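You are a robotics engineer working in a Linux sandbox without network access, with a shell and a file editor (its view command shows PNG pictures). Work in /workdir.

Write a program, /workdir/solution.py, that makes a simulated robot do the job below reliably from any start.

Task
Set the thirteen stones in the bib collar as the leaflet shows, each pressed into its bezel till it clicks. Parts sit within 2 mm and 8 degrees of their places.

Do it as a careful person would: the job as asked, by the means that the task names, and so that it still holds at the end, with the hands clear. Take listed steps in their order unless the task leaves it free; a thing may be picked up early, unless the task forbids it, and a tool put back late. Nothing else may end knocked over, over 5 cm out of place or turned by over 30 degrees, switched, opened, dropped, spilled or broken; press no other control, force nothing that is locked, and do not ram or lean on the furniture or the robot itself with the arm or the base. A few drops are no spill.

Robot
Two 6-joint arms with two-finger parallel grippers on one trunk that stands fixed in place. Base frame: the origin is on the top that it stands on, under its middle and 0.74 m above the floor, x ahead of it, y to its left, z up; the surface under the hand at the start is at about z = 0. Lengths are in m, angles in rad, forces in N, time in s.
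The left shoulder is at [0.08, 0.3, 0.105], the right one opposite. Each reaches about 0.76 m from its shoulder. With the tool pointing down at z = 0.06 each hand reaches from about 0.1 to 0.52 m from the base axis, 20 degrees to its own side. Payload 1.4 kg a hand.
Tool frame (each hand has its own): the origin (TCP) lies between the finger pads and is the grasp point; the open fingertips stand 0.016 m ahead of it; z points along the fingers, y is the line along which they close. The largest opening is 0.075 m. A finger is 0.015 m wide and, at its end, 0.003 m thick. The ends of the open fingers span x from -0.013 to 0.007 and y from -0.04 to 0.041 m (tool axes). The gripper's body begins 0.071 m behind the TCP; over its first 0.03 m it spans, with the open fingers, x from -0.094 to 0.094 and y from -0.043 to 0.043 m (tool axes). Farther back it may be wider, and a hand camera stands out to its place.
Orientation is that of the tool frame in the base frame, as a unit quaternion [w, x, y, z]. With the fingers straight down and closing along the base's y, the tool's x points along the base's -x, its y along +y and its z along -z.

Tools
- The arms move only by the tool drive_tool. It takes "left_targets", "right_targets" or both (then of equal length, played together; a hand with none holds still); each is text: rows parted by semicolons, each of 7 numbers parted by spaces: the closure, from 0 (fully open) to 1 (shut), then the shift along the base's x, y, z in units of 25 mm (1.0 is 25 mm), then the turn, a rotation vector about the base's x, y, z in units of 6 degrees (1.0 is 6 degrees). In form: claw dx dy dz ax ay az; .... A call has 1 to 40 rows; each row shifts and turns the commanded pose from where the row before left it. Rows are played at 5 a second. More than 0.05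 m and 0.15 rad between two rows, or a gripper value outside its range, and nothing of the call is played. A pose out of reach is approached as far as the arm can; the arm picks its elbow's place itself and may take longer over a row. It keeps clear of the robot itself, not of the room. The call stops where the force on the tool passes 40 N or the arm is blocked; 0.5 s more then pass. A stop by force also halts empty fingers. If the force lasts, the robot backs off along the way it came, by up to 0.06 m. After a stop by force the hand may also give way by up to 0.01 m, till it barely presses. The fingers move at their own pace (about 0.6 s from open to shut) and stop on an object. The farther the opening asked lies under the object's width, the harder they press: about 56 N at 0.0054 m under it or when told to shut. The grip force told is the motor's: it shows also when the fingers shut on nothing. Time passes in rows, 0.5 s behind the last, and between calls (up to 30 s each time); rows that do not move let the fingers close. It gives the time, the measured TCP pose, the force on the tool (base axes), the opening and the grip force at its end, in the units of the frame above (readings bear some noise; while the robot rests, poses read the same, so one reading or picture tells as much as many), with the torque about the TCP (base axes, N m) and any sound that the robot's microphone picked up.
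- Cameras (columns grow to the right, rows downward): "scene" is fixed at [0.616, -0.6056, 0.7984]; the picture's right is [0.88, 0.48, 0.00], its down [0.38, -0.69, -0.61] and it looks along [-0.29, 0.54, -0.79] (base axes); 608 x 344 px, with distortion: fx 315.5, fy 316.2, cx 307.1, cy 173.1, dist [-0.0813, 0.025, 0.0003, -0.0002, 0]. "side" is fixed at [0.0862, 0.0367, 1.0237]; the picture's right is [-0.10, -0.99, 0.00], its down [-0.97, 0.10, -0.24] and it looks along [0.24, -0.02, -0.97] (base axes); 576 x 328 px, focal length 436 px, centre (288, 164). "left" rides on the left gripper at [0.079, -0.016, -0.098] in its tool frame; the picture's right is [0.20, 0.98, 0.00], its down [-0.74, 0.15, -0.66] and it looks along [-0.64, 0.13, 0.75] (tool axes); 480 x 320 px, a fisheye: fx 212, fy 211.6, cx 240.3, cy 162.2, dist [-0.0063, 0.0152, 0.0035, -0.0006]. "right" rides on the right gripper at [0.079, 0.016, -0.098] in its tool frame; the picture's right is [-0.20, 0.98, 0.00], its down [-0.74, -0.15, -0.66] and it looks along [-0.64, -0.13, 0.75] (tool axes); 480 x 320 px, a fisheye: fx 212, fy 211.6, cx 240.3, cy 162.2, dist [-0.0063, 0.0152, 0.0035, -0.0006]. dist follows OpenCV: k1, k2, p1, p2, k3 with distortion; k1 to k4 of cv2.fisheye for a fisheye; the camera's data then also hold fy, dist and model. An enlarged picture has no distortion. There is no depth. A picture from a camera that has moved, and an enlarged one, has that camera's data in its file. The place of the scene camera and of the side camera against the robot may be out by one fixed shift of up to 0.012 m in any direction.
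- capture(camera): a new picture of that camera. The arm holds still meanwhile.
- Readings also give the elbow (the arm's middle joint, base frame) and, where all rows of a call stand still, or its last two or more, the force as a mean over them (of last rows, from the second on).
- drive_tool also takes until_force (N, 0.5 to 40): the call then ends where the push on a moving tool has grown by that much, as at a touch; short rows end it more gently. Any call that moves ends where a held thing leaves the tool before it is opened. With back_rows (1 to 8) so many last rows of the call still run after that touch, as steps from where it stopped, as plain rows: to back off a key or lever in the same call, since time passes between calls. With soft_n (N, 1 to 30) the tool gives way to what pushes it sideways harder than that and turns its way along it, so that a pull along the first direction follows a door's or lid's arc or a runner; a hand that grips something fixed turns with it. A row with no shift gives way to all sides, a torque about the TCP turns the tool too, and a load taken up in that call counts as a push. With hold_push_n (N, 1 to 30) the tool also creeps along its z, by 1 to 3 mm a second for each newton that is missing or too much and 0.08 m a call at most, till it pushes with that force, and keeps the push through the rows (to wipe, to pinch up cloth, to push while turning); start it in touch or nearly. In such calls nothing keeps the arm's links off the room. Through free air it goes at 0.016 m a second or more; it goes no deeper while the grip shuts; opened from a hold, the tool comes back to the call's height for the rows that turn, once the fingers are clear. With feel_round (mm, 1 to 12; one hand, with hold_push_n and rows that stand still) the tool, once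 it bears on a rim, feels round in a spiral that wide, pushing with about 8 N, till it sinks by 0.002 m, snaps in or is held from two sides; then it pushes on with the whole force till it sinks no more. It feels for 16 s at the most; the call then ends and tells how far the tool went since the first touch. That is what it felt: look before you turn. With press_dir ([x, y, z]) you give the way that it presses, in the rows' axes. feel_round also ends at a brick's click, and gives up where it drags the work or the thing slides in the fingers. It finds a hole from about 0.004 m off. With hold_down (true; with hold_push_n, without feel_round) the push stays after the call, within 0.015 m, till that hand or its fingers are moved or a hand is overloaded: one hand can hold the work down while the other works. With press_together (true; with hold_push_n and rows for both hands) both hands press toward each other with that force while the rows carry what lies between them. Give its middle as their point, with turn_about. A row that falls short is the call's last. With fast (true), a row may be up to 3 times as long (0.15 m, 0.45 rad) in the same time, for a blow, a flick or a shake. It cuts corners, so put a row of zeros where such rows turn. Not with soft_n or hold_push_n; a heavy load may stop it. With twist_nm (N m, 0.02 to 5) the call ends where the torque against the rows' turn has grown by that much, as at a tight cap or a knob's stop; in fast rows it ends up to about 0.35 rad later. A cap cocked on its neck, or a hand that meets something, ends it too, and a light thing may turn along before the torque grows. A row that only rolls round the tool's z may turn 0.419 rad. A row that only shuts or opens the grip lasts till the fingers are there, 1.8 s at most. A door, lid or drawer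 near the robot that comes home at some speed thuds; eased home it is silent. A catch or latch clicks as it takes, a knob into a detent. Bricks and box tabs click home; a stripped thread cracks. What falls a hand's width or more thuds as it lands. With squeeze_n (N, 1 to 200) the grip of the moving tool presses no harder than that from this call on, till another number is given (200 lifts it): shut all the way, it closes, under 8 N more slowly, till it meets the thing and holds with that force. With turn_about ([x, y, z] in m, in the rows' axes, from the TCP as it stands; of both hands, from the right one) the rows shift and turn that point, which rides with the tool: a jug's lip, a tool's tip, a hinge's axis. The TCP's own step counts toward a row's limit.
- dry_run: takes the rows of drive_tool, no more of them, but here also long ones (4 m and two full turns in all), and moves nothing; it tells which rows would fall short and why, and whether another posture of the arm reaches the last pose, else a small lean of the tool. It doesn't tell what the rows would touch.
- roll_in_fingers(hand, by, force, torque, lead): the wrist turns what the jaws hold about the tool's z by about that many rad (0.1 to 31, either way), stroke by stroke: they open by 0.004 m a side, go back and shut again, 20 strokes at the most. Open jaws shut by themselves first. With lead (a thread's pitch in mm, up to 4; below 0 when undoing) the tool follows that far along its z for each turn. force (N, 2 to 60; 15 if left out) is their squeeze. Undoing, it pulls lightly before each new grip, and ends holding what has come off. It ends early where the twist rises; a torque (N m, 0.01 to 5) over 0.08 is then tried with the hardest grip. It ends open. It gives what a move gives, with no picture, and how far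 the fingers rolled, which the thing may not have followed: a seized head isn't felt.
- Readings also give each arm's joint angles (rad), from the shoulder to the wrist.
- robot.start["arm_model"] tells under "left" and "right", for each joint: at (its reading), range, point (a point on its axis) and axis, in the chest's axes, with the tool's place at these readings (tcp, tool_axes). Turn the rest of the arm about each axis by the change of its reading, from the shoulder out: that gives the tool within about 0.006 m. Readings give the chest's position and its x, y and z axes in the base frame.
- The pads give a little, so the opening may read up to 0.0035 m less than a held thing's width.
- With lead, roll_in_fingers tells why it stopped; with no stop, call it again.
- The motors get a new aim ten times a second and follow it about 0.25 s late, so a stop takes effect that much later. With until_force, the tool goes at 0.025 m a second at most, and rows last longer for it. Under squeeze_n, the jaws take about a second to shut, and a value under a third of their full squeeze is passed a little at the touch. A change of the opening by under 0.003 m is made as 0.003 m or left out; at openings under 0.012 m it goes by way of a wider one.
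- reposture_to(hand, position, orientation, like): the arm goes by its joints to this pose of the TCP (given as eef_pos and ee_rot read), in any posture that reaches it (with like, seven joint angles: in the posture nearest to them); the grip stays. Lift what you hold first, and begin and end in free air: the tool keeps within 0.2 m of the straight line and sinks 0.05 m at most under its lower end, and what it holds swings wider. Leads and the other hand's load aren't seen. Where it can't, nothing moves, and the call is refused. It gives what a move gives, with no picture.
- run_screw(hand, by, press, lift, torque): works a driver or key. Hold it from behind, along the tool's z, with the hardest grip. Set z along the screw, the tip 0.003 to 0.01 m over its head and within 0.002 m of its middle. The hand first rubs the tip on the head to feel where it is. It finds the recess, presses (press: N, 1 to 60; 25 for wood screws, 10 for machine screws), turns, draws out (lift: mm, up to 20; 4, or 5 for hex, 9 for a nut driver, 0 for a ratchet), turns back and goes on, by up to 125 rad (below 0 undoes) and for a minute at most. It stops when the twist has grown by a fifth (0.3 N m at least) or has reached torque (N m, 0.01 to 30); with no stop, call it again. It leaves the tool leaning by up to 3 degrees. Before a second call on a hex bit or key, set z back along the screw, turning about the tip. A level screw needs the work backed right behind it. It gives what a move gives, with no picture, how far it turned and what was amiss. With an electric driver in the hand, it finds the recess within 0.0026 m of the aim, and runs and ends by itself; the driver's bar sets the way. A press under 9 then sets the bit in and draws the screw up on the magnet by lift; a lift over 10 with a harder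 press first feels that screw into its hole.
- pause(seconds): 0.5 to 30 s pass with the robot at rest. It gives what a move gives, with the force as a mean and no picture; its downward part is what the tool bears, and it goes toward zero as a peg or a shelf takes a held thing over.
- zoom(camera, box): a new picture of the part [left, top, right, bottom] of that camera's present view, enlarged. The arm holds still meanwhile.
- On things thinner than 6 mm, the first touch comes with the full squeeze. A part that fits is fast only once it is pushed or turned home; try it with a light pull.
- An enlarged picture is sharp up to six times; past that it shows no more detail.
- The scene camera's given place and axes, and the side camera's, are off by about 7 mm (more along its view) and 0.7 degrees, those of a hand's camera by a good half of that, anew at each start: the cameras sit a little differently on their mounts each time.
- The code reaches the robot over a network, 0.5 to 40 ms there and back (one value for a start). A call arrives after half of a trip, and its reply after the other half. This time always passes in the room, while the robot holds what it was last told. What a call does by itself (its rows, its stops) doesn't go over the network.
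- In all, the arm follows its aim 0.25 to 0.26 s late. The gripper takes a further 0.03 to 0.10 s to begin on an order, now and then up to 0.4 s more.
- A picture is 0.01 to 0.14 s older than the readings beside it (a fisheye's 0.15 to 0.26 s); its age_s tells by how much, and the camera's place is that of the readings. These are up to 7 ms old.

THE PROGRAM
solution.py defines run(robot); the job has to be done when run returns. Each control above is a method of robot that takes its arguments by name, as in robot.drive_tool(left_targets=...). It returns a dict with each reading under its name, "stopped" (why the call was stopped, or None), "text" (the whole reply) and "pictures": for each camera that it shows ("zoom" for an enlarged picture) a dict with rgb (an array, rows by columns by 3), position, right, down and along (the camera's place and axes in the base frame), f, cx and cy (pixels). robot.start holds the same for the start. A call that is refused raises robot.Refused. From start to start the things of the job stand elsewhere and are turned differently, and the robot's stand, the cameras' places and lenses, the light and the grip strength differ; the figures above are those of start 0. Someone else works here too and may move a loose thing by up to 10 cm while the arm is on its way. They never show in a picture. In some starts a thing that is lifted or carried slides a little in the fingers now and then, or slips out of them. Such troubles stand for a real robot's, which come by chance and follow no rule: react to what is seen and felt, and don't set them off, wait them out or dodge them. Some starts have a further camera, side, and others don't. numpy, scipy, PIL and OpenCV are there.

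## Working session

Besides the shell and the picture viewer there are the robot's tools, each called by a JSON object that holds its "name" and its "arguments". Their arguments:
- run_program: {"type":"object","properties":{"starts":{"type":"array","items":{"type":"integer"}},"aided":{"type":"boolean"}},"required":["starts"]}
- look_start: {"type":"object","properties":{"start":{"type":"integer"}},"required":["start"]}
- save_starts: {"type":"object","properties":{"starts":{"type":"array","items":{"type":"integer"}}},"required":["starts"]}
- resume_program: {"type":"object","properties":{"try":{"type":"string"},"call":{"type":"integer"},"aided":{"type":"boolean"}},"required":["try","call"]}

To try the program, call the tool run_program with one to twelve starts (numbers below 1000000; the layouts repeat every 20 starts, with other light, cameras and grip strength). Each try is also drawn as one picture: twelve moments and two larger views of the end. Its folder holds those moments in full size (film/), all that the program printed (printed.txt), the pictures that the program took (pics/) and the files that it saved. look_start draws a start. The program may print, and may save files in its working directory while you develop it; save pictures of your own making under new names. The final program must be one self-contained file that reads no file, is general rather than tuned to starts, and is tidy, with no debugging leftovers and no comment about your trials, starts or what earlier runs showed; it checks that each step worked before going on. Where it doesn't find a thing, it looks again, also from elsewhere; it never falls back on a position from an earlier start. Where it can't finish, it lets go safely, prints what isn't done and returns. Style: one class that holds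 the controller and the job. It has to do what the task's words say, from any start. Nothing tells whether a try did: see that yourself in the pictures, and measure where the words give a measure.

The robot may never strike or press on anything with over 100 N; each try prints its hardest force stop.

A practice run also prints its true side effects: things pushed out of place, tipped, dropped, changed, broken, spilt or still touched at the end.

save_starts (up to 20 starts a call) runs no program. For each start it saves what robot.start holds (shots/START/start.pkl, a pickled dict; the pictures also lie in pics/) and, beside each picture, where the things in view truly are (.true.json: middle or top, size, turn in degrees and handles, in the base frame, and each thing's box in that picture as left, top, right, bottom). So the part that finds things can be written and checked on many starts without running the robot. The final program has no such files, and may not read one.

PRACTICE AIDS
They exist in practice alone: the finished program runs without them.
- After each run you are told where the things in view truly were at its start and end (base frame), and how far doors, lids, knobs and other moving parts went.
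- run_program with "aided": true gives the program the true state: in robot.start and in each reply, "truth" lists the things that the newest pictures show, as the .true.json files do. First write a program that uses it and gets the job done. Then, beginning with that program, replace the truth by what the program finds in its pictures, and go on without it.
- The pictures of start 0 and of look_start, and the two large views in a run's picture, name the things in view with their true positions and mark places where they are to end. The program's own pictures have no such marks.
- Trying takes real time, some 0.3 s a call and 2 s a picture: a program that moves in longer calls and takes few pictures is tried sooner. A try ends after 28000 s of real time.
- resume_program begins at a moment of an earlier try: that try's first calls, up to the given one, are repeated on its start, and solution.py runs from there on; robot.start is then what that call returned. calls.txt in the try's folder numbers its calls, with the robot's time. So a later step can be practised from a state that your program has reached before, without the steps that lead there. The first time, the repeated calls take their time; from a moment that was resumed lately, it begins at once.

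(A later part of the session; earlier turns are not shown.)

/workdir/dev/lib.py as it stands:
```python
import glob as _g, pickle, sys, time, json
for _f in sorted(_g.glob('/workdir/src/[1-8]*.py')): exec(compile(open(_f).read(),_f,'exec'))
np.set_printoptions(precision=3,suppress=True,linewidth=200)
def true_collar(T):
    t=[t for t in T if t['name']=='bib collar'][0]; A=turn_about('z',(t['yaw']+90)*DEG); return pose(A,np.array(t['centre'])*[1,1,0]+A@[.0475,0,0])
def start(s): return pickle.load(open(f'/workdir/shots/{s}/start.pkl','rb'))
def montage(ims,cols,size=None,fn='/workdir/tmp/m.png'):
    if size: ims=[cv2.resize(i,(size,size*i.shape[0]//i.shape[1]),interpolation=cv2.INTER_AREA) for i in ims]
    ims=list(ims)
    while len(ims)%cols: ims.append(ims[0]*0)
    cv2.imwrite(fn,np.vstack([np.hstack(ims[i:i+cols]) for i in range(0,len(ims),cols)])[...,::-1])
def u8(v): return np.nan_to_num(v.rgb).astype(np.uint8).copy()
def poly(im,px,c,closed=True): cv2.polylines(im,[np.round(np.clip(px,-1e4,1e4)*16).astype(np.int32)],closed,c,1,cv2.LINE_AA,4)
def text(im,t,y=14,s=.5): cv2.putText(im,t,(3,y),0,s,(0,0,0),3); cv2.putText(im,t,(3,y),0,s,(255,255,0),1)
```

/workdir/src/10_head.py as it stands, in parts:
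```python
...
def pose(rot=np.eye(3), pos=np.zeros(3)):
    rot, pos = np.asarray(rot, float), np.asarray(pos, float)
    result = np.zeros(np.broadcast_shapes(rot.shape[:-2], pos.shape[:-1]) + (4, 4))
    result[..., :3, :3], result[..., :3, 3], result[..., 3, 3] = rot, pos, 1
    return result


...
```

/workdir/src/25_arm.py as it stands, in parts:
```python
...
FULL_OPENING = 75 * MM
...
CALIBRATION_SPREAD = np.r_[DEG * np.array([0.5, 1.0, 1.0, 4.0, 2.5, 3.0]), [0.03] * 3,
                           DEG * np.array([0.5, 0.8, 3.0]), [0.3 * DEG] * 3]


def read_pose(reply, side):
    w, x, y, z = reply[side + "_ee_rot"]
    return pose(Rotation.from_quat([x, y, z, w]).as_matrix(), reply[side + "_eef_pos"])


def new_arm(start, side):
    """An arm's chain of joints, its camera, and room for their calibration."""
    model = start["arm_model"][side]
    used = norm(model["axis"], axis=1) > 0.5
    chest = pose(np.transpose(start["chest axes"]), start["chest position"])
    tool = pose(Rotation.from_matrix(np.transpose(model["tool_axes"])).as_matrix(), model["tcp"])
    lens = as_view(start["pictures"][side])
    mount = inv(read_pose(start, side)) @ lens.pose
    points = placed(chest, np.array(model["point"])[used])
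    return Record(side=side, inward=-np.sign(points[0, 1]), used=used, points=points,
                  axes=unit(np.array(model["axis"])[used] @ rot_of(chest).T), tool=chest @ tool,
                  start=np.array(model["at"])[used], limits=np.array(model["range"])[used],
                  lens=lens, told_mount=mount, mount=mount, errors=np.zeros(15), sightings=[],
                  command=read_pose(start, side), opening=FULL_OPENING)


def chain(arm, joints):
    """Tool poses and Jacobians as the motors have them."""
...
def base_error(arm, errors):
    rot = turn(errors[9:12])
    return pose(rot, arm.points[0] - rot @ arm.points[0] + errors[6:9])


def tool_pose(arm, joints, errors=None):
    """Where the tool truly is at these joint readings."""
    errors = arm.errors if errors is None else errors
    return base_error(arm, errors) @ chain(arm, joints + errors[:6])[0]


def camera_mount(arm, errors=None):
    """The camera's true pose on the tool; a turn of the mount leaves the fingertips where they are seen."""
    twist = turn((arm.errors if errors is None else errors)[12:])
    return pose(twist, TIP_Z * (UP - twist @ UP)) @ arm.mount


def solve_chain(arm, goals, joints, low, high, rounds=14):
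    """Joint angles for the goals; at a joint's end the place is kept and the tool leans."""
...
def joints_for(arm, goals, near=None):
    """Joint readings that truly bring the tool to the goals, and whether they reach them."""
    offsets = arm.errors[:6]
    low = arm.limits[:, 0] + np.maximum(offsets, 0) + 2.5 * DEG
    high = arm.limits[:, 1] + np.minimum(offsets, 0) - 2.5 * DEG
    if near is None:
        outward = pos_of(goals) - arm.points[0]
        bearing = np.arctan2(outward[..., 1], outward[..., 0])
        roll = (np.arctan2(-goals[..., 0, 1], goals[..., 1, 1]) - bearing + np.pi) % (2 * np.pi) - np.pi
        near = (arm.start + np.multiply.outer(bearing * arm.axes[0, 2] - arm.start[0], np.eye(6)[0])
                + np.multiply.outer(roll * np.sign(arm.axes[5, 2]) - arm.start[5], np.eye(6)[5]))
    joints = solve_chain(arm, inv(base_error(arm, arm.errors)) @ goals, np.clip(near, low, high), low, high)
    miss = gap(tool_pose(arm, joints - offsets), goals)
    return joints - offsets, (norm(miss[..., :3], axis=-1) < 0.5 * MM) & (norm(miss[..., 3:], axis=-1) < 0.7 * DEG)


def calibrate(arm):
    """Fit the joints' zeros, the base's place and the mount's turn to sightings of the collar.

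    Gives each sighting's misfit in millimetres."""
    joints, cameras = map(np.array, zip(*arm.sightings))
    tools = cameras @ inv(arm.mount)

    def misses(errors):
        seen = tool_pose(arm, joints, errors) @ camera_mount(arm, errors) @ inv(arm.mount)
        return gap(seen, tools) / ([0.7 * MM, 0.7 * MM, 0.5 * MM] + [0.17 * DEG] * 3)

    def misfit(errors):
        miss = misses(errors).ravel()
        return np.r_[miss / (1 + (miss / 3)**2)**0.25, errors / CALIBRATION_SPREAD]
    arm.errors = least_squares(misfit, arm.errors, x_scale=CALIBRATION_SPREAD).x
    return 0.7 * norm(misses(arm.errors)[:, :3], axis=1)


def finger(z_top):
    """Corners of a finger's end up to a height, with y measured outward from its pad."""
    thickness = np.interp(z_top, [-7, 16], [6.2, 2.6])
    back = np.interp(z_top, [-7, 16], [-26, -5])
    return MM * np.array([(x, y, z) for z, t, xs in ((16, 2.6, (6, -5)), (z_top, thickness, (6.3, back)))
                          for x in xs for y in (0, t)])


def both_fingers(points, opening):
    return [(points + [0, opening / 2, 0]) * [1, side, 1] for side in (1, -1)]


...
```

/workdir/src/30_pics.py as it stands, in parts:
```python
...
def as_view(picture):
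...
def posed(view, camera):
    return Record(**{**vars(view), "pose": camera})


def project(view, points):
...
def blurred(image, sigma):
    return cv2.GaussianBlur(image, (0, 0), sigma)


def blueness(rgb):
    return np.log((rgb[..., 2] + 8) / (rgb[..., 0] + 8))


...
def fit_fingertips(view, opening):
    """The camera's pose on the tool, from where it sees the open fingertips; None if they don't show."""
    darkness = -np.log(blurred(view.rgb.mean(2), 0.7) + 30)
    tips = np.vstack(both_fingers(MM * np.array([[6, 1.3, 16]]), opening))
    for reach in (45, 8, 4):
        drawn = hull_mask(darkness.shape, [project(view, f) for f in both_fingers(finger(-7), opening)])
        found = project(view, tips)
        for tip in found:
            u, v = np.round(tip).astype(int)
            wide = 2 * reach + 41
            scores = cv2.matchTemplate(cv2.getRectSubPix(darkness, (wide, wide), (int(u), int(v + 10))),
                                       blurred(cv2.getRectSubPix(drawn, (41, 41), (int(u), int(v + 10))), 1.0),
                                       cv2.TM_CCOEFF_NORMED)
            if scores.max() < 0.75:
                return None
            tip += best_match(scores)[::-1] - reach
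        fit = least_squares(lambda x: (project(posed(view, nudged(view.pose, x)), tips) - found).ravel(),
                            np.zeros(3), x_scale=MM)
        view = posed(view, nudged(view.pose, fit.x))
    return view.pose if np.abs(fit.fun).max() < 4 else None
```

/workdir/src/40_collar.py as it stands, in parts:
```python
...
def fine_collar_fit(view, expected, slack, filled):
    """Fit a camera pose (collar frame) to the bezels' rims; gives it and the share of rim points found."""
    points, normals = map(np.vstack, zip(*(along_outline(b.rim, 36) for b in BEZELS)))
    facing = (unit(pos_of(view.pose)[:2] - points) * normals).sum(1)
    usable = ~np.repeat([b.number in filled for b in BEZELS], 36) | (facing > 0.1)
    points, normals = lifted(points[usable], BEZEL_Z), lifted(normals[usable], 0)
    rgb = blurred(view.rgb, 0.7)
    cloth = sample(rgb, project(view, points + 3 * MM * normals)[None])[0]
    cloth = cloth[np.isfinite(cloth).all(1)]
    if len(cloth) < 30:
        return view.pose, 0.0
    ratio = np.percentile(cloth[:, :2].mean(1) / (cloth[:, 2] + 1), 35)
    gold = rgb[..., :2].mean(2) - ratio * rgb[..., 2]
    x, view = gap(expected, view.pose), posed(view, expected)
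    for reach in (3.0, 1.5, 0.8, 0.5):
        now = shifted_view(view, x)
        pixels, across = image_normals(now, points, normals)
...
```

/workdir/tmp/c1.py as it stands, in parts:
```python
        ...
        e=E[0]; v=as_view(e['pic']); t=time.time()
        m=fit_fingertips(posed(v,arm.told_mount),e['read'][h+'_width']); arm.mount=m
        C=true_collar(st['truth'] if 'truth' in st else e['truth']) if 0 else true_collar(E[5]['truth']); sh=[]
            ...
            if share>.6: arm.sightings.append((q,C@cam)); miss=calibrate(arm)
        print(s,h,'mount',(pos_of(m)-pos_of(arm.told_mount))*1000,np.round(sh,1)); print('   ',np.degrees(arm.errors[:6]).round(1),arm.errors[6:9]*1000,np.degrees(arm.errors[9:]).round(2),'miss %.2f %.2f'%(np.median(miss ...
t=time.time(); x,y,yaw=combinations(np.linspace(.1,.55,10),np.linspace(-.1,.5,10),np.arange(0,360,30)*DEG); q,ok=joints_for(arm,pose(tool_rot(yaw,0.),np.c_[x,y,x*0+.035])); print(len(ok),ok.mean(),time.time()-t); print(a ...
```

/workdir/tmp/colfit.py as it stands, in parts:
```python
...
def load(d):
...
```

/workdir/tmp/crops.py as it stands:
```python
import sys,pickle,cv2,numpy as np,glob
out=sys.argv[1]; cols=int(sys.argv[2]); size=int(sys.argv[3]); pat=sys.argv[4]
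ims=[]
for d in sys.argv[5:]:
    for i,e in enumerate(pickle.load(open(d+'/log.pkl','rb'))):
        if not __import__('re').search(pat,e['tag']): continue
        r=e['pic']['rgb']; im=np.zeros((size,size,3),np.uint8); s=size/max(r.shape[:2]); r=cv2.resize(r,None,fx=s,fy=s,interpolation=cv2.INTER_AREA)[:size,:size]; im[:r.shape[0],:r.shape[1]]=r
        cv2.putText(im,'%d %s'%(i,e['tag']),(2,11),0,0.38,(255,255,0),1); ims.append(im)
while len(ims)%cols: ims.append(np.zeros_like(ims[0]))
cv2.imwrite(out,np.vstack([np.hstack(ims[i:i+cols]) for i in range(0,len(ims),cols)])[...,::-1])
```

View /workdir/tmp/m.png

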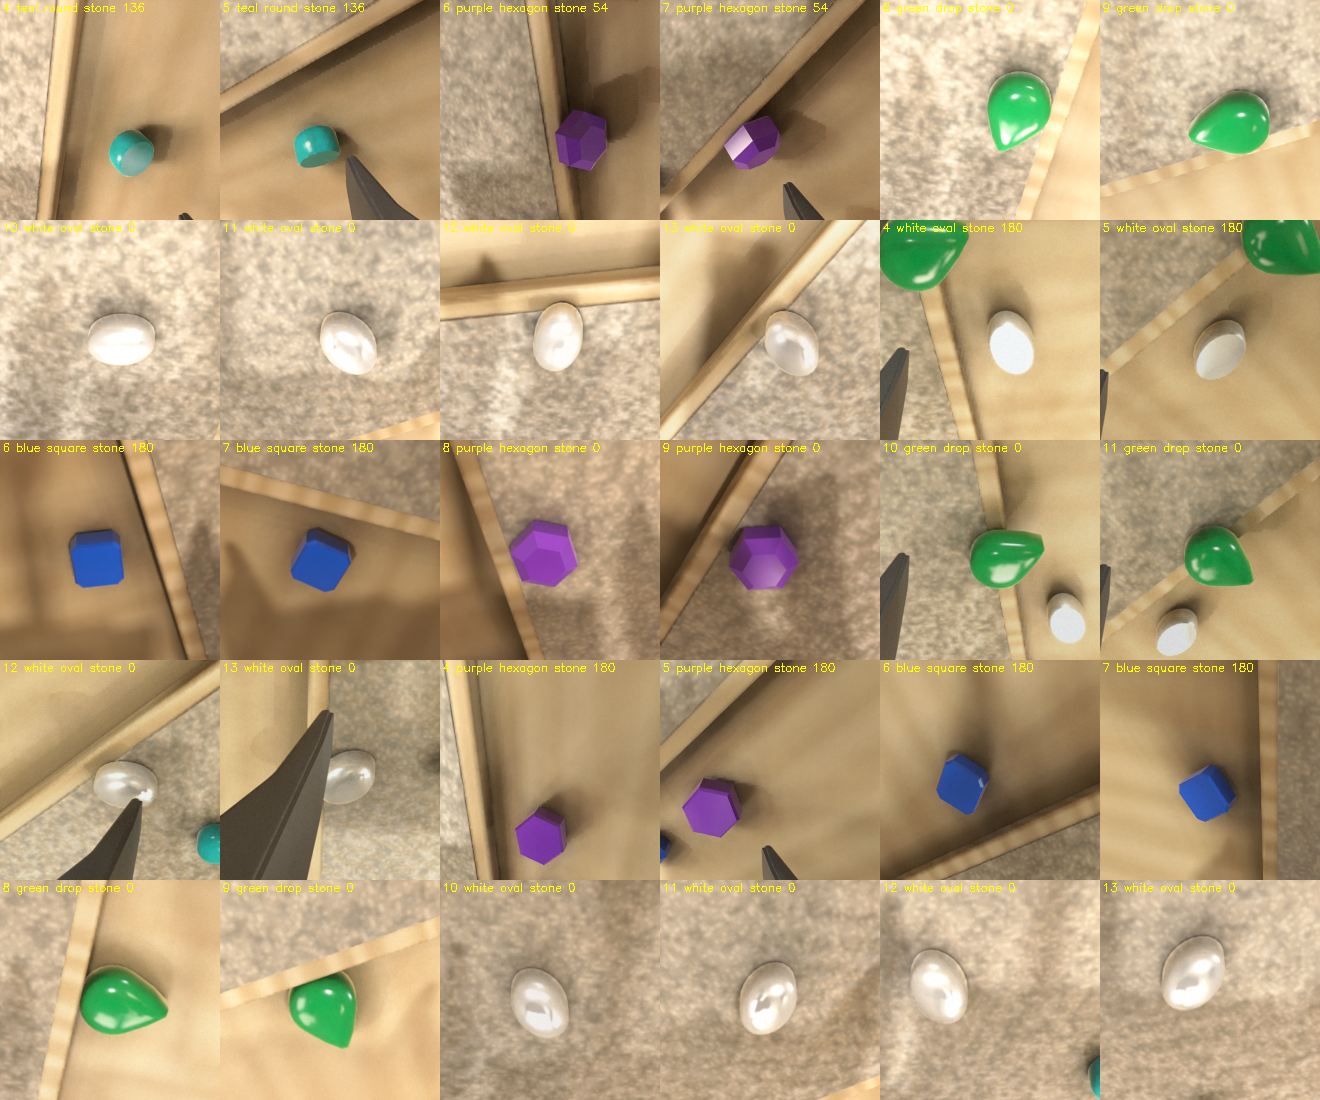

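View /workdir/tmp/m2.png

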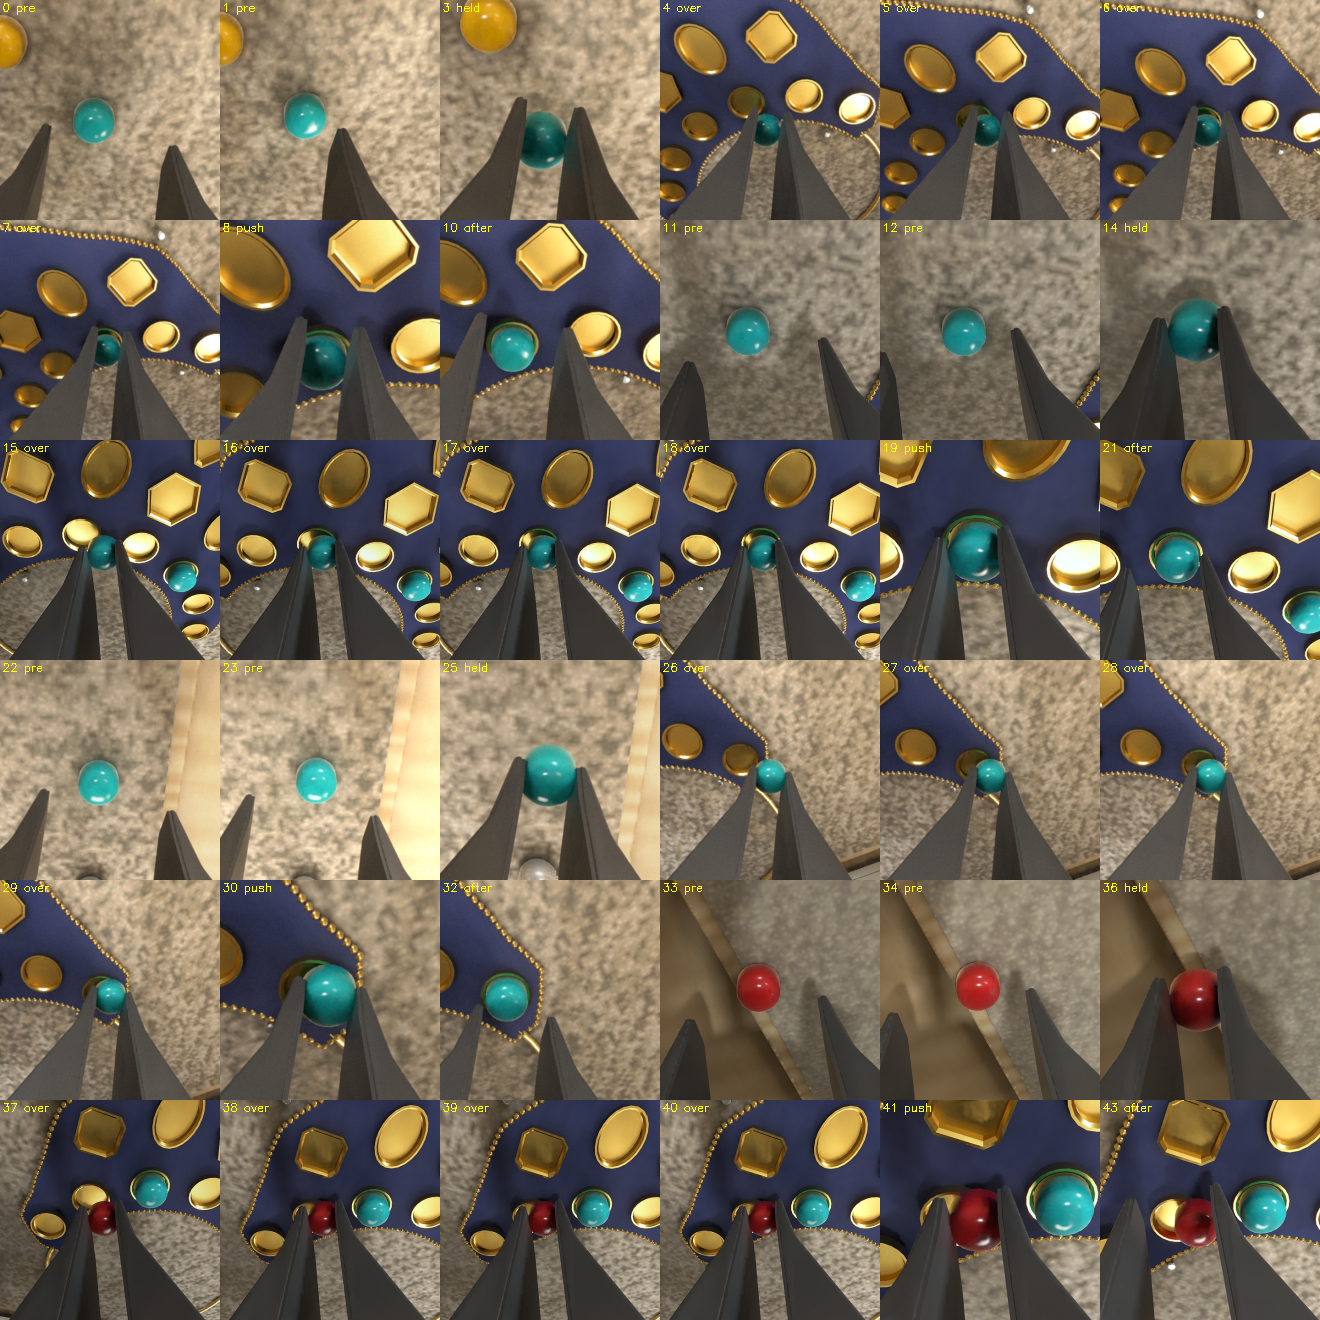

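```bash
cd /workdir; cat tmp/f2.py; cat dev/e5.py | head -60; python3 tmp/crops.py tmp/m.png 6 220 '.' runs/008_start5
```

```text
exec(open('/workdir/dev/lib.py').read())
import glob
ims=[]
for d in sorted(glob.glob('runs/00[78]_*')):
    s=int(d.split('start')[1]); L=pickle.load(open(d+'/log.pkl','rb')); st=start(s)
    for h in('right','left'):
        arm=new_arm(st,h); e=[e for e in L if e['h']==h and e['tag']=='fingers'][0]; v=posed(as_view(e['pic']),arm.told_mount); w=e['read'][h+'_width']
        m=fit_fingertips(v,w); print(s,h,w,None if m is None else (pos_of(m)-pos_of(arm.told_mount))*1000)
        im=u8(v); vv=v if m is None else posed(v,m)
        for f in both_fingers(finger(-7),w): poly(im,cv2.convexHull(project(vv,f).astype(np.float32))[:,0],(255,0,0))
        ims.append(im[140:340])
montage(ims[:12],3)
BZ={'teal':[(82,a) for a in(-66,-22,22,66)],'yellow':[(82,0)],'red':[(82,-44),(82,44)],'blue':[(113,-34),(113,34)],'white':[(116,-17),(116,17)],'green':[(149.4,0)],'purple':[(112,0)]}
def near(T,name,p):
    c=[t for t in T if t['name']==name]
    return min(c,key=lambda t:np.linalg.norm(np.array(t['centre'])[:2]-p[:2])) if c else None
def sync(b,h):
    b.cmd[h]=b.pose(h)
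def goto(b,h,p,R,c=None,n=2,**kw):
    for i in range(n):
        sync(b,h); c=b.claw[h] if c is None else c
        b.go(h,p,R,c,**kw)
def run(robot):
    b=Bot(robot); T=robot.start['truth']
    col=[t for t in T if t['name']=='bib collar'][0]; A=rz(np.radians(col['yaw']+90)); O=np.array(col['centre'])*[1,1,0]+A@[.051,0,0]
    k=0
    for t in sorted(T,key=lambda t:t['name'][0] not in 'try'):
        if 'round' not in t['name'] or t['tilt']: continue
        P=np.array(t['centre']); h='left' if P[1]>O[1] else 'right'; sg=1 if h=='left' else -1
        if np.linalg.norm(P[:2]-[.06,sg*.3])>.42: continue
        cand=[z for z in BZ[t['name'].split()[0]]]
        pos=lambda z:O+A@[-z[0]*1e-3*np.cos(np.radians(z[1])),z[0]*1e-3*np.sin(np.radians(z[1])),0]
        if not cand: continue
        z=min(cand,key=lambda z:np.linalg.norm(pos(z)[:2]-[.06,sg*.3])); B=pos(z)
        if np.linalg.norm(B[:2]-[.06,sg*.3])>.44: continue
        BZ[t['name'].split()[0]].remove(z)
        R=rz(np.arctan2(P[1]-sg*.3,P[0]-.06))@DOWN
        goto(b,h,[P[0],P[1],.07],R,0.45,n=1)
        aim=P+[0,0,.035]
        for it in range(2):
            goto(b,h,aim,R); b.go(h)
            c=b.zoom(h,P,.04,'pre')
            im=cv2.GaussianBlur(c.rgb.astype(np.float32),(0,0),3); ch=im/(im.sum(2,keepdims=True)+30); d=np.linalg.norm(ch-np.median(ch.reshape(-1,3),0),axis=2)*(im.max(2)>70)
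            m=(d>.6*d.max()); ys,xs=np.nonzero(m); u=np.array([xs.mean(),ys.mean(),1])
            ray=c.R@np.linalg.solve(c.K,u); S=c.pos+ray*(P[2]-c.pos[2])/ray[2]
            aim=S+[0,0,.035]
        print('==',t['name'],h,P,'seen',S,'bezel',B)
        goto(b,h,S+[0,0,.015],R); b.say(h,'down'); b.zoom(h,[0,0,.014],.03,'at',True)
        b.go(h,c=1); b.say(h,'shut')
        goto(b,h,S+[0,0,.04],R,n=1); b.go(h); b.zoom(h,[0,0,.014],.03,'held',True); b.say(h,'up'); tt=near(b.log[-1]['truth'],t['name'],b.pose(h)[0]); print(tt)
        if b.last[h+'_width']<.01: continue
        R=rz(np.arctan2(B[1]-sg*.3,B[0]-.06))@DOWN
        goto(b,h,B+[0,0,.06],R,n=1); aim=B+[0,0,.045]
        off=np.array([[0,0,0],[.002,0,0],[0,.001,0],[0,.003,0]][k%4]); 
        for it in range(4):
            goto(b,h,aim,R,n=1); b.go(h); b.zoom(h,[0,0,.014],.05,'over',True); tt=near(b.log[-1]['truth'],t['name'],B)
            e=B+[0,0,.028]+off-tt['centre']; aim=b.pose(h)[0]+e; print('  e',e*1000,tt['tilt'])
        b.say(h,'hover')
        sync(b,h); r=b.go(h,via=[(*b.cmd[h],1)]*10,hold_push_n=8); b.say(h,'push8'); 
        if k==0: print(r['text'])
        b.zoom(h,[0,0,.014],.03,'push',True); print(near(b.log[-1]['truth'],t['name'],B))
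        sync(b,h); r=b.go(h,via=[(*b.cmd[h],1)]*3,hold_push_n=20,feel_round=4); b.say(h,'feel');
        if k<2: print(r['text'])
        b.zoom(h,[0,0,.014],.03,'feel',True); print(near(b.log[-1]['truth'],t['name'],B))
        sync(b,h); b.go(h,c=.68); b.say(h,'open')
        goto(b,h,b.pose(h)[0]+[0,0,.03],R,n=1); b.go(h); b.zoom(h,B+[0,0,.02],.04,'after'); print(near(b.log[-1]['truth'],t['name'],B))
        goto(b,h,[.3,sg*.3,.1],DOWN,n=1)
        k+=1
        if k==4: break
    b.save()
```

View /workdir/tmp/m.png

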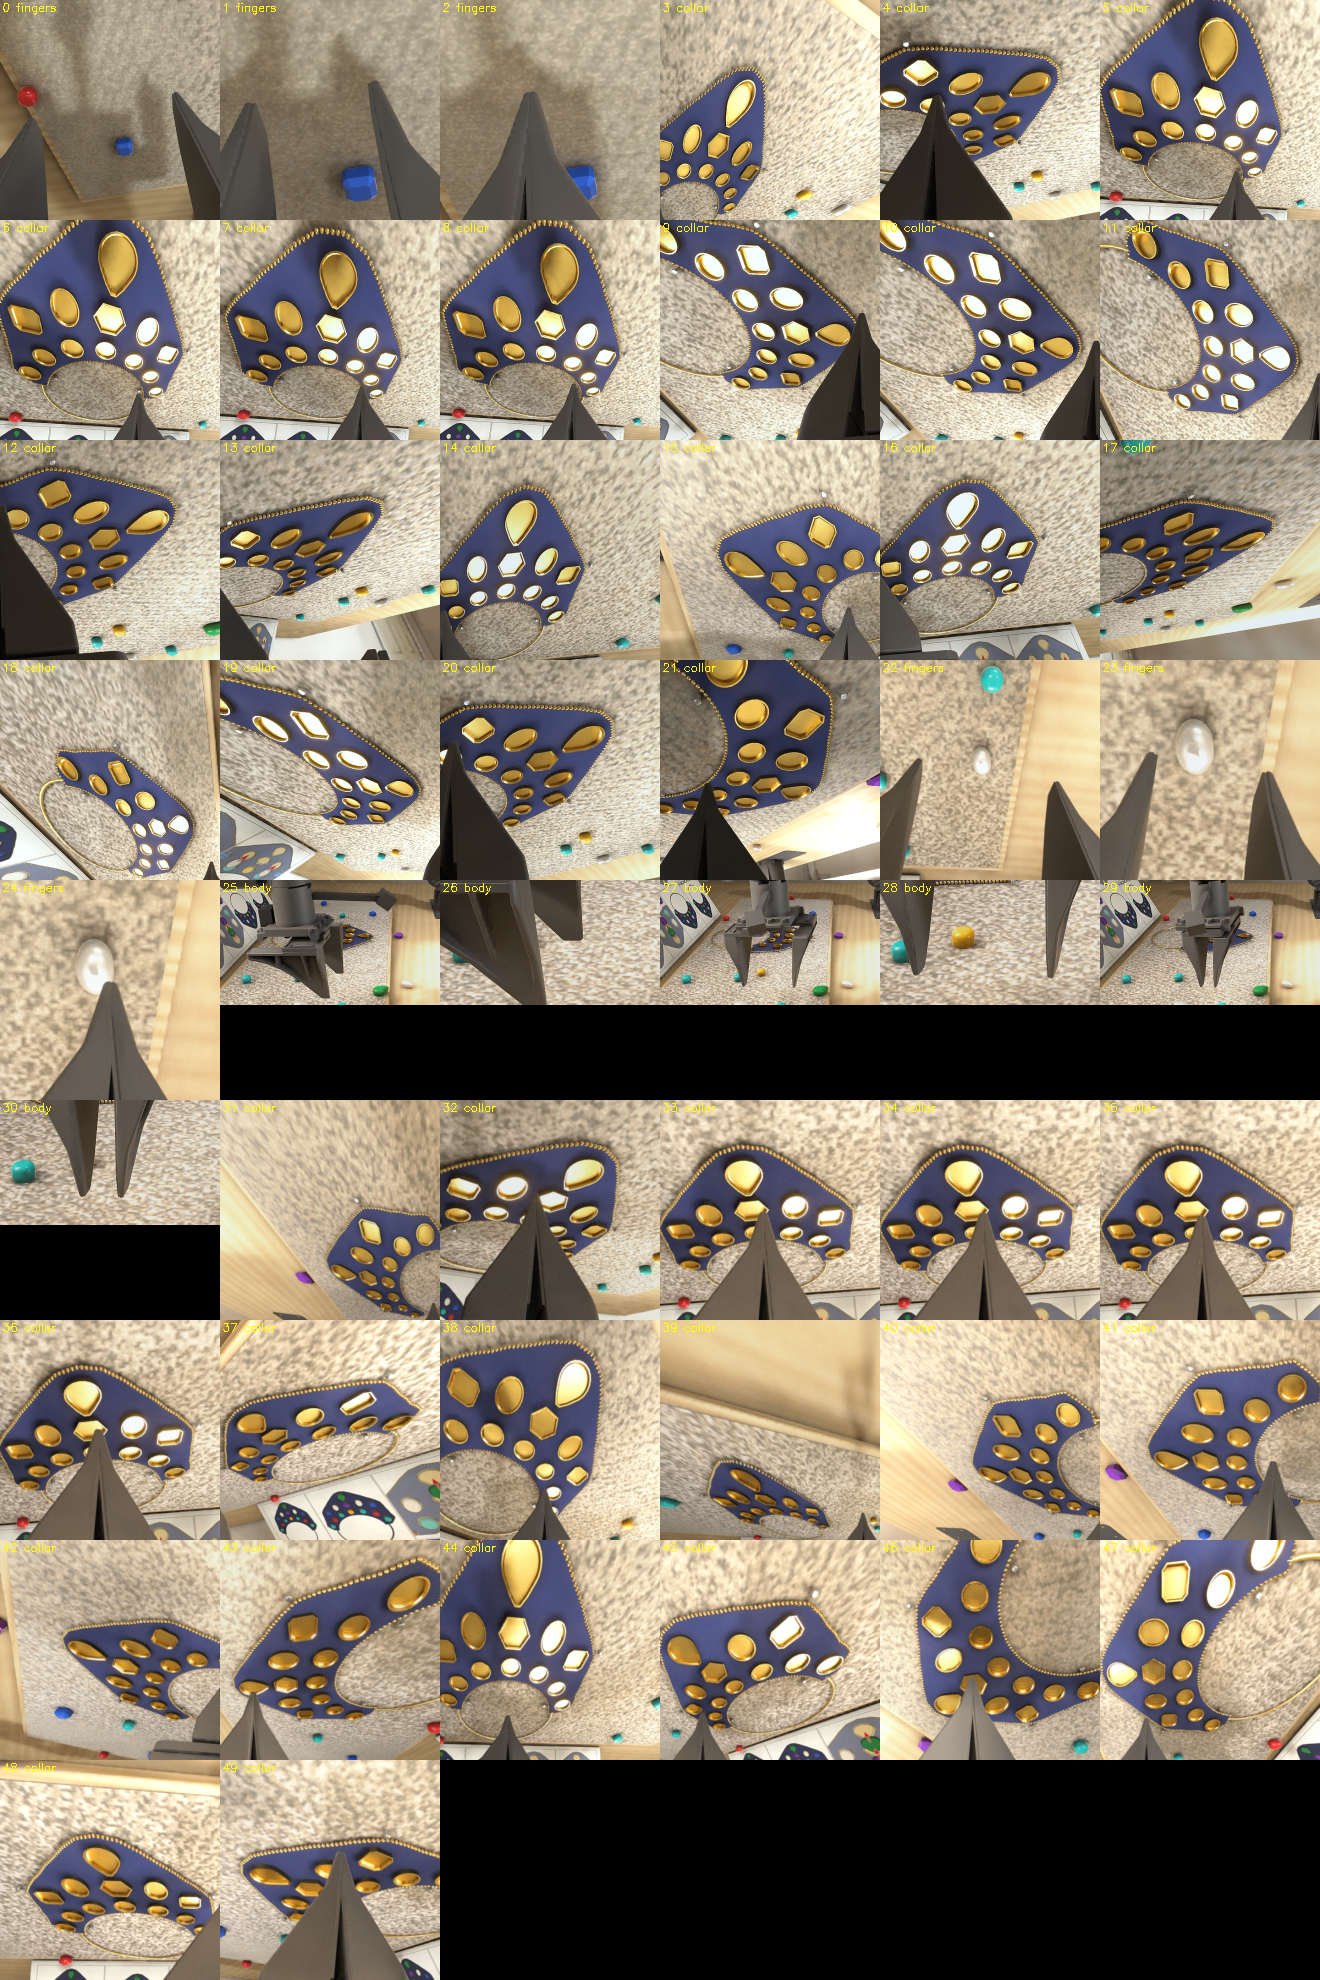

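```bash
cd /workdir; python3 - <<'E'
import re
s=open('src/30_pics.py').read()
s=s.replace("""    darkness = -np.log(blurred(view.rgb.mean(2), 0.7) + 30)
""","""    rgb = blurred(view.rgb, 0.7)
    darkness = blueness(rgb) - np.log(rgb[..., 0] + 30)
""")
open('src/30_pics.py','w').write(s)
E
python3 tmp/f2.py; sed -i 's/arm.mount=m$/arm.mount=m if m is not None else arm.mount; m=arm.mount/' tmp/c1.py; python3 tmp/c1.py
```

```text
1 right 0.0749 None
1 left 0.0749 [ 2.018  1.96  -0.451]
10 right 0.0749 None
10 left 0.0749 [ 2.08  -4.286 -3.254]
14 right 0.0751 [ 1.631 -0.1    0.318]
14 left 0.0751 [-3.202  2.082  5.85 ]
17 right 0.0751 [ 9.546  1.571 -3.698]
17 left 0.0751 [-3.349 -4.973  2.835]
2 right 0.0749 [-1.705  1.063  6.284]
2 left 0.0749 [ 5.453 -3.395 -8.473]
3 right 0.075 [ 2.439 -1.489 -2.311]
3 left 0.075 [ 4.765 -2.476 -2.213]
10 right 0.0749 None
10 left 0.0749 [ 2.115 -4.277 -3.314]
17 right 0.0751 [ 9.563  1.575 -3.737]
17 left 0.0751 [-3.33  -4.972  2.861]
5 right 0.075 [-6.077  3.111  7.854]
5 left 0.075 [0.784 1.237 4.355]
6 right 0.075 [-0.276  2.79  -5.502]
6 left 0.075 [-6.654 -0.655 12.218]
5 right mount [-6.077  3.111  7.854] [1.  0.9 0.7 0.7 0.7 0.7 0.8 0.8 0.7 1.  0.9 0.8 1.  0.6 0.9 0.7 0.7 1.  0.9]
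    [-0.   0.5  0.5 -2.7 -0.7  1.9] [-11.291  -2.03    3.736] [-0.18 -0.7  -0.41 -0.04 -0.3   0.07] miss 1.15 2.53 1.3s
5 left mount [0.784 1.237 4.355] [0.9 0.7 0.7 0.7 0.7 0.7 0.8 1.  0.8 0.9 1.  0.9 0.9 0.8 0.9 0.9 0.9 0.9 0.9]
    [-0.  -0.1  0.3  2.9  1.2 -6.4] [ 9.241 -6.634  0.231] [ 0.25  0.1   0.27 -0.09  0.51  0.2 ] miss 2.00 5.38 1.4s
6 right mount [-0.276  2.79  -5.502] [0.8 0.7 0.9 0.9 0.9 0.9 0.8 0.8 0.8 0.9 0.8 0.7 0.7 0.8 0.6 1.  0.9 0.8 0.7]
    [-0.   0.5  1.3  1.6 -1.8  0.5] [10.546 -3.659  2.982] [-0.03 -0.83 -0.5  -0.05  0.13 -0.48] miss 1.53 2.95 1.5s
6 left mount [-6.654 -0.655 12.218] [1.  0.9 0.6 0.7 0.6 0.6 0.7 0.9 0.9 1.  0.9 0.9 1.  0.9 0.7 0.7 0.9 0.9 0.8]
    [ 0.  -0.   1.4  2.2  1.9 -0.6] [12.757 -2.911  0.964] [ 0.19 -0.74 -0.58 -0.21 -0.4  -0.05] miss 2.28 4.12 1.6s
10 right mount [0. 0. 0.] [0.7 0.7 0.6 0.6 0.6 0.6 0.5 0.9 0.9 0.8 0.9 0.9 0.8 0.9 0.6 0.9 0.7 0.7 0.4]
    [ 0.   1.   0.5 -5.9 -1.   1.9] [-16.965   2.478  -2.466] [-0.79 -1.27  0.11  0.05  0.19  0.53] miss 5.77 12.40 1.5s
10 left mount [ 2.115 -4.277 -3.314] [1.  0.8 0.3 0.3 0.3 0.4 0.8 0.9 0.9 0.9 0.7 0.9 0.9 0.8 0.9 0.8 0.9 0.9 1. ]
    [-0.   0.8  0.5  4.2  0.1 -1. ] [18.805  1.342 -0.233] [-0.32 -0.72  0.18  0.2  -0.21  0.12] miss 1.58 6.89 1.3s
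17 right mount [ 9.563  1.575 -3.737] [0.9 1.  0.9 0.9 0.9 0.9 1.  0.9 0.8 0.9 0.9 0.8 0.9 0.8 0.8 1.  0.7 0.6 0.9]
    [ 0.   1.  -0.2  4.3 -0.  -0.2] [16.671 -2.583 -4.64 ] [ 0.25 -1.13  0.2  -0.23  0.33  0.08] miss 0.99 2.13 1.4s
17 left mount [-3.33  -4.972  2.861] [0.8 0.9 0.9 0.9 0.9 0.9 0.9 0.9 0.9 0.9 0.8 0.9 0.9 0.8 1.  1.  0.9 0.9 1. ]
    [ 0.   0.4 -0.9  5.6  1.6 -0.8] [17.389 -1.891 -7.033] [ 0.2  -0.71 -0.1  -0.15 -0.24  0.26] miss 1.79 3.78 1.4s
1200 0.5933333333333334 0.07108569145202637
[[-2.583  3.019]
 [-1.536  2.059]
 [ 0.035  3.054]
 [-1.536  1.536]
 [ 0.035  3.107]
 [-2.059  2.059]] [[ 0.     0.    -1.   ]
 [ 0.007  1.     0.   ]
 [ 0.007  1.     0.   ]
 [ 0.007  1.     0.   ]
 [ 1.    -0.007 -0.013]
 [ 0.013  0.005  1.   ]] [0.007 0.441 1.368 1.346 1.565 0.009]
```

```bash
cd /workdir; cat > tmp/f3.py <<'E'
exec(open('/workdir/dev/lib.py').read())
ims=[]
for d,h in (('007_start1','right'),('008_start10','right'),('008_start6','left')):
    s=int(d.split('start')[1]); L=pickle.load(open('runs/'+d+'/log.pkl','rb')); st=start(s)
    arm=new_arm(st,h); E=[e for e in L if e['h']==h and e['tag']=='fingers']
    m=fit_fingertips(posed(as_view(E[0]['pic']),arm.told_mount),E[0]['read'][h+'_width'])
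    for e in E:
        v=posed(as_view(e['pic']),arm.told_mount if m is None else m); w=e['read'][h+'_width']
        im=u8(v)
        for f in both_fingers(finger(-7),w): poly(im,cv2.convexHull(project(v,f).astype(np.float32))[:,0],(255,0,0))
        text(im,'%.4f'%w,160); ims.append(im[140:380])
montage(ims,3)
E
python3 tmp/f3.py
```

```text
(no output)
```

View /workdir/tmp/m.png

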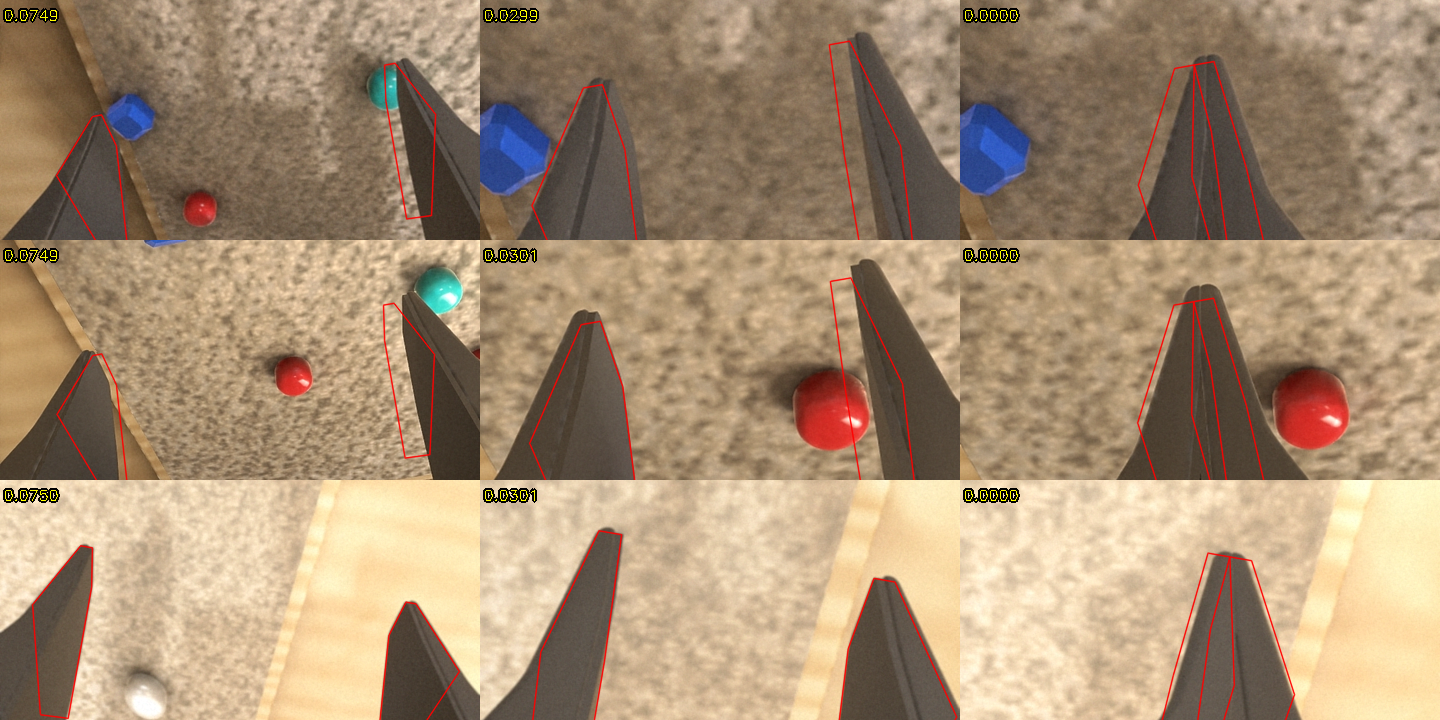

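```bash
cd /workdir; df -h . | tail -1; du -sh runs; python3 - <<'E'
s=open('src/25_arm.py').read()
s=s.replace("""                           DEG * np.array([0.5, 0.8, 3.0]), [0.3 * DEG] * 3]
""","""                           DEG * np.array([0.5, 0.8, 3.0]), [0.3 * DEG] * 3, [3 * MM] * 3]
""")
s=s.replace("""                  lens=lens, told_mount=mount, mount=mount, errors=np.zeros(15), sightings=[],
                  command=read_pose(start, side), opening=FULL_OPENING)""","""                  lens=lens, told_mount=mount, mount=mount, errors=np.zeros(18), sightings=[],
                  command=None, reading_bias=np.zeros(3), opening=FULL_OPENING, held=None)""")
s=s.replace("""    return base_error(arm, errors) @ chain(arm, joints + errors[:6])[0]
""","""    return base_error(arm, errors) @ chain(arm, joints + errors[:6])[0] @ pose(pos=errors[15:])
""")
s=s.replace("(arm.errors if errors is None else errors)[12:])","(arm.errors if errors is None else errors)[12:15])")
s=s.replace("""    joints = solve_chain(arm, inv(base_error(arm, arm.errors)) @ goals, np.clip(near, low, high), low, high)
""","""    ends = inv(base_error(arm, arm.errors)) @ goals @ pose(pos=-arm.errors[15:])
    joints = solve_chain(arm, ends, np.clip(near, low, high), low, high)
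""")
s=s.replace("Fit the joints' zeros, the base's place and the mount's turn to sightings of the collar.","Fit the joints' zeros, the base's place and the hand's seat to sightings of the collar.")
open('src/25_arm.py','w').write(s)
E
sed -i 's/np.degrees(arm.errors\[9:\]).round(2)/np.degrees(arm.errors[9:15]).round(2),(arm.errors[15:]*1000).round(1)/' tmp/c1.py; python3 tmp/c1.py | grep miss; grep -h "short\|reach" runs/*/printed.txt | cut -c1-400 | sort | uniq | head; cat runs/012_start9/calls.txt | head -8 | cut -c1-250
```

```text
/dev/vda        252G  2.2G   79G   3% /
733M	runs
    [-0.   0.5  0.2 -2.5 -0.8  2. ] [-10.496  -1.975  -0.406] [-0.24 -0.75 -0.39 -0.02 -0.28  0.02] [ 0.7  0.1 -3.4] miss 0.82 1.74 1.2s
    [-0.  -0.1  0.2  3.   1.2 -6.3] [11.935 -6.677 -2.613] [ 0.14  0.12  0.03 -0.15  0.53  0.06] [ 1.8 -0.2 -3.1] miss 0.95 4.84 1.3s
    [-0.   0.7  0.5  2.2 -1.7  0.2] [11.07  -4.182 -3.785] [-0.   -0.82 -0.33 -0.06  0.16 -0.  ] [ 1.   0.5 -4.4] miss 1.08 1.97 1.3s
    [ 0.   0.5  1.1  2.1  1.8 -0.2] [15.335 -0.373 -0.834] [ 0.22 -0.83 -0.94 -0.29 -0.38 -0.  ] [ 2.1  0.4 -3.7] miss 0.83 1.49 1.3s
    [-0.   0.6  1.5 -6.5 -1.   1.9] [-21.804  -0.263   4.227] [-0.81 -1.19 -0.38 -0.03  0.13  0.04] [-6.7 -2.3  6.5] miss 0.97 3.50 1.2s
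    [-0.   0.8  0.6  4.  -0.  -1. ] [19.211  0.44  -2.011] [-0.25 -0.78  0.14  0.18 -0.17  0.01] [ 1.6  0.2 -2.9] miss 0.96 6.86 1.2s
    [ 0.   1.  -0.   4.1 -0.1 -0.1] [16.525 -2.287 -5.223] [ 0.22 -1.18  0.21 -0.22  0.34  0.  ] [ 0.4 -0.3 -1.4] miss 1.01 2.08 1.2s
    [ 0.   0.3 -0.2  4.9  1.6 -1.2] [17.615 -3.19  -8.298] [ 0.2  -0.67  0.02 -0.11 -0.23  0.02] [ 0.8 -0.5 -4.1] miss 1.21 2.08 1.3s
 t6.4 [349.3  23.4  82. ] err [11.3 43.4 -3. ] [ 13.7 -17.2  78.8] F [-7.5, -8.8, -3.9] w 0.075 0.0 {'right hand out of reach, approached as far as the arm can': 'row 1 (row 1: joint 4 at its end (1 is at the shoulder); short by 0.009 m and 0.0 rad)'}
 t6.8 [347.1  18.8  81.1] err [ 9.1 38.8 -3.9] [ 13.5 -16.   78.8] F [-4.5, -5.6, -2.0] w 0.075 0.1 {'right hand out of reach, approached as far as the arm can': 'row 1 (row 1: joint 4 at its end (1 is at the shoulder); short by 0.014 m and 0.0 rad)'}
 t8.0 [289.5  43.7  86. ] err [ 1.5 13.7  1. ] [ -4.8  -5.4 -25.7] F [-0.8, -0.1, 0.9] w 0.0749 0.1 {'left hand out of reach, approached as far as the arm can': 'row 9 (row 9: joint 4 at its end (1 is at the shoulder); short by 0.003 m and 0.07 rad)'}
dict_keys(['stopped', 'text', 'clock', 'left_eef_pos', 'left_ee_rot', 'left_force', 'left_moment', 'left_width', 'left_grip_force', 'left_joint angles', 'left_elbow', 'right_eef_pos', 'right_ee_rot', 'right_force', 'right_moment', 'right_width', 'right_grip_force', 'right_joint angles', 'right_elbow', 'right hand out of reach, approached as far as the arm can', "right joints allow a turn about the
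right hand out of reach, approached as far as the arm can: row 8 (row 8: joint 4 at its end (1 is at the shoulder); short by 0.012 m and 0.0 rad)
white oval stone t33.1 [195.5 231.2  76.1] err [34.1 33.9  6.1] [  2.2  -5.6 -21.2] F [3.1, -1.9, 1.1] w 0.0749 0.2 {'left hand out of reach, approached as far as the arm can': "row 5 (row 5: the arm would meet the robot's body; short by 0.037 m and 0.07 rad)"}
{'stopped': None, 'text': 'right hand would fall short: row 1, 2 (row 1: joint 4 at its end (1 is at the shoulder); short by 0.241 m and 0.0 rad; no clear posture reaches the last pose from here)', 'right hand would fall short': 'row 1, 2 (row 1: joint 4 at its end (1 is at the shoulder); short by 0.241 m and 0.0 rad; no clear posture reaches the last pose from here)', 'truth': [{'name': 'teal rou
1 1.1 s reposture_to
2 2.1 s reposture_to
3 5.0 s drive_tool
4 6.1 s drive_tool
5 7.8 s drive_tool
6 9.0 s drive_tool
7 10.7 s drive_tool
8 11.8 s drive_tool
```

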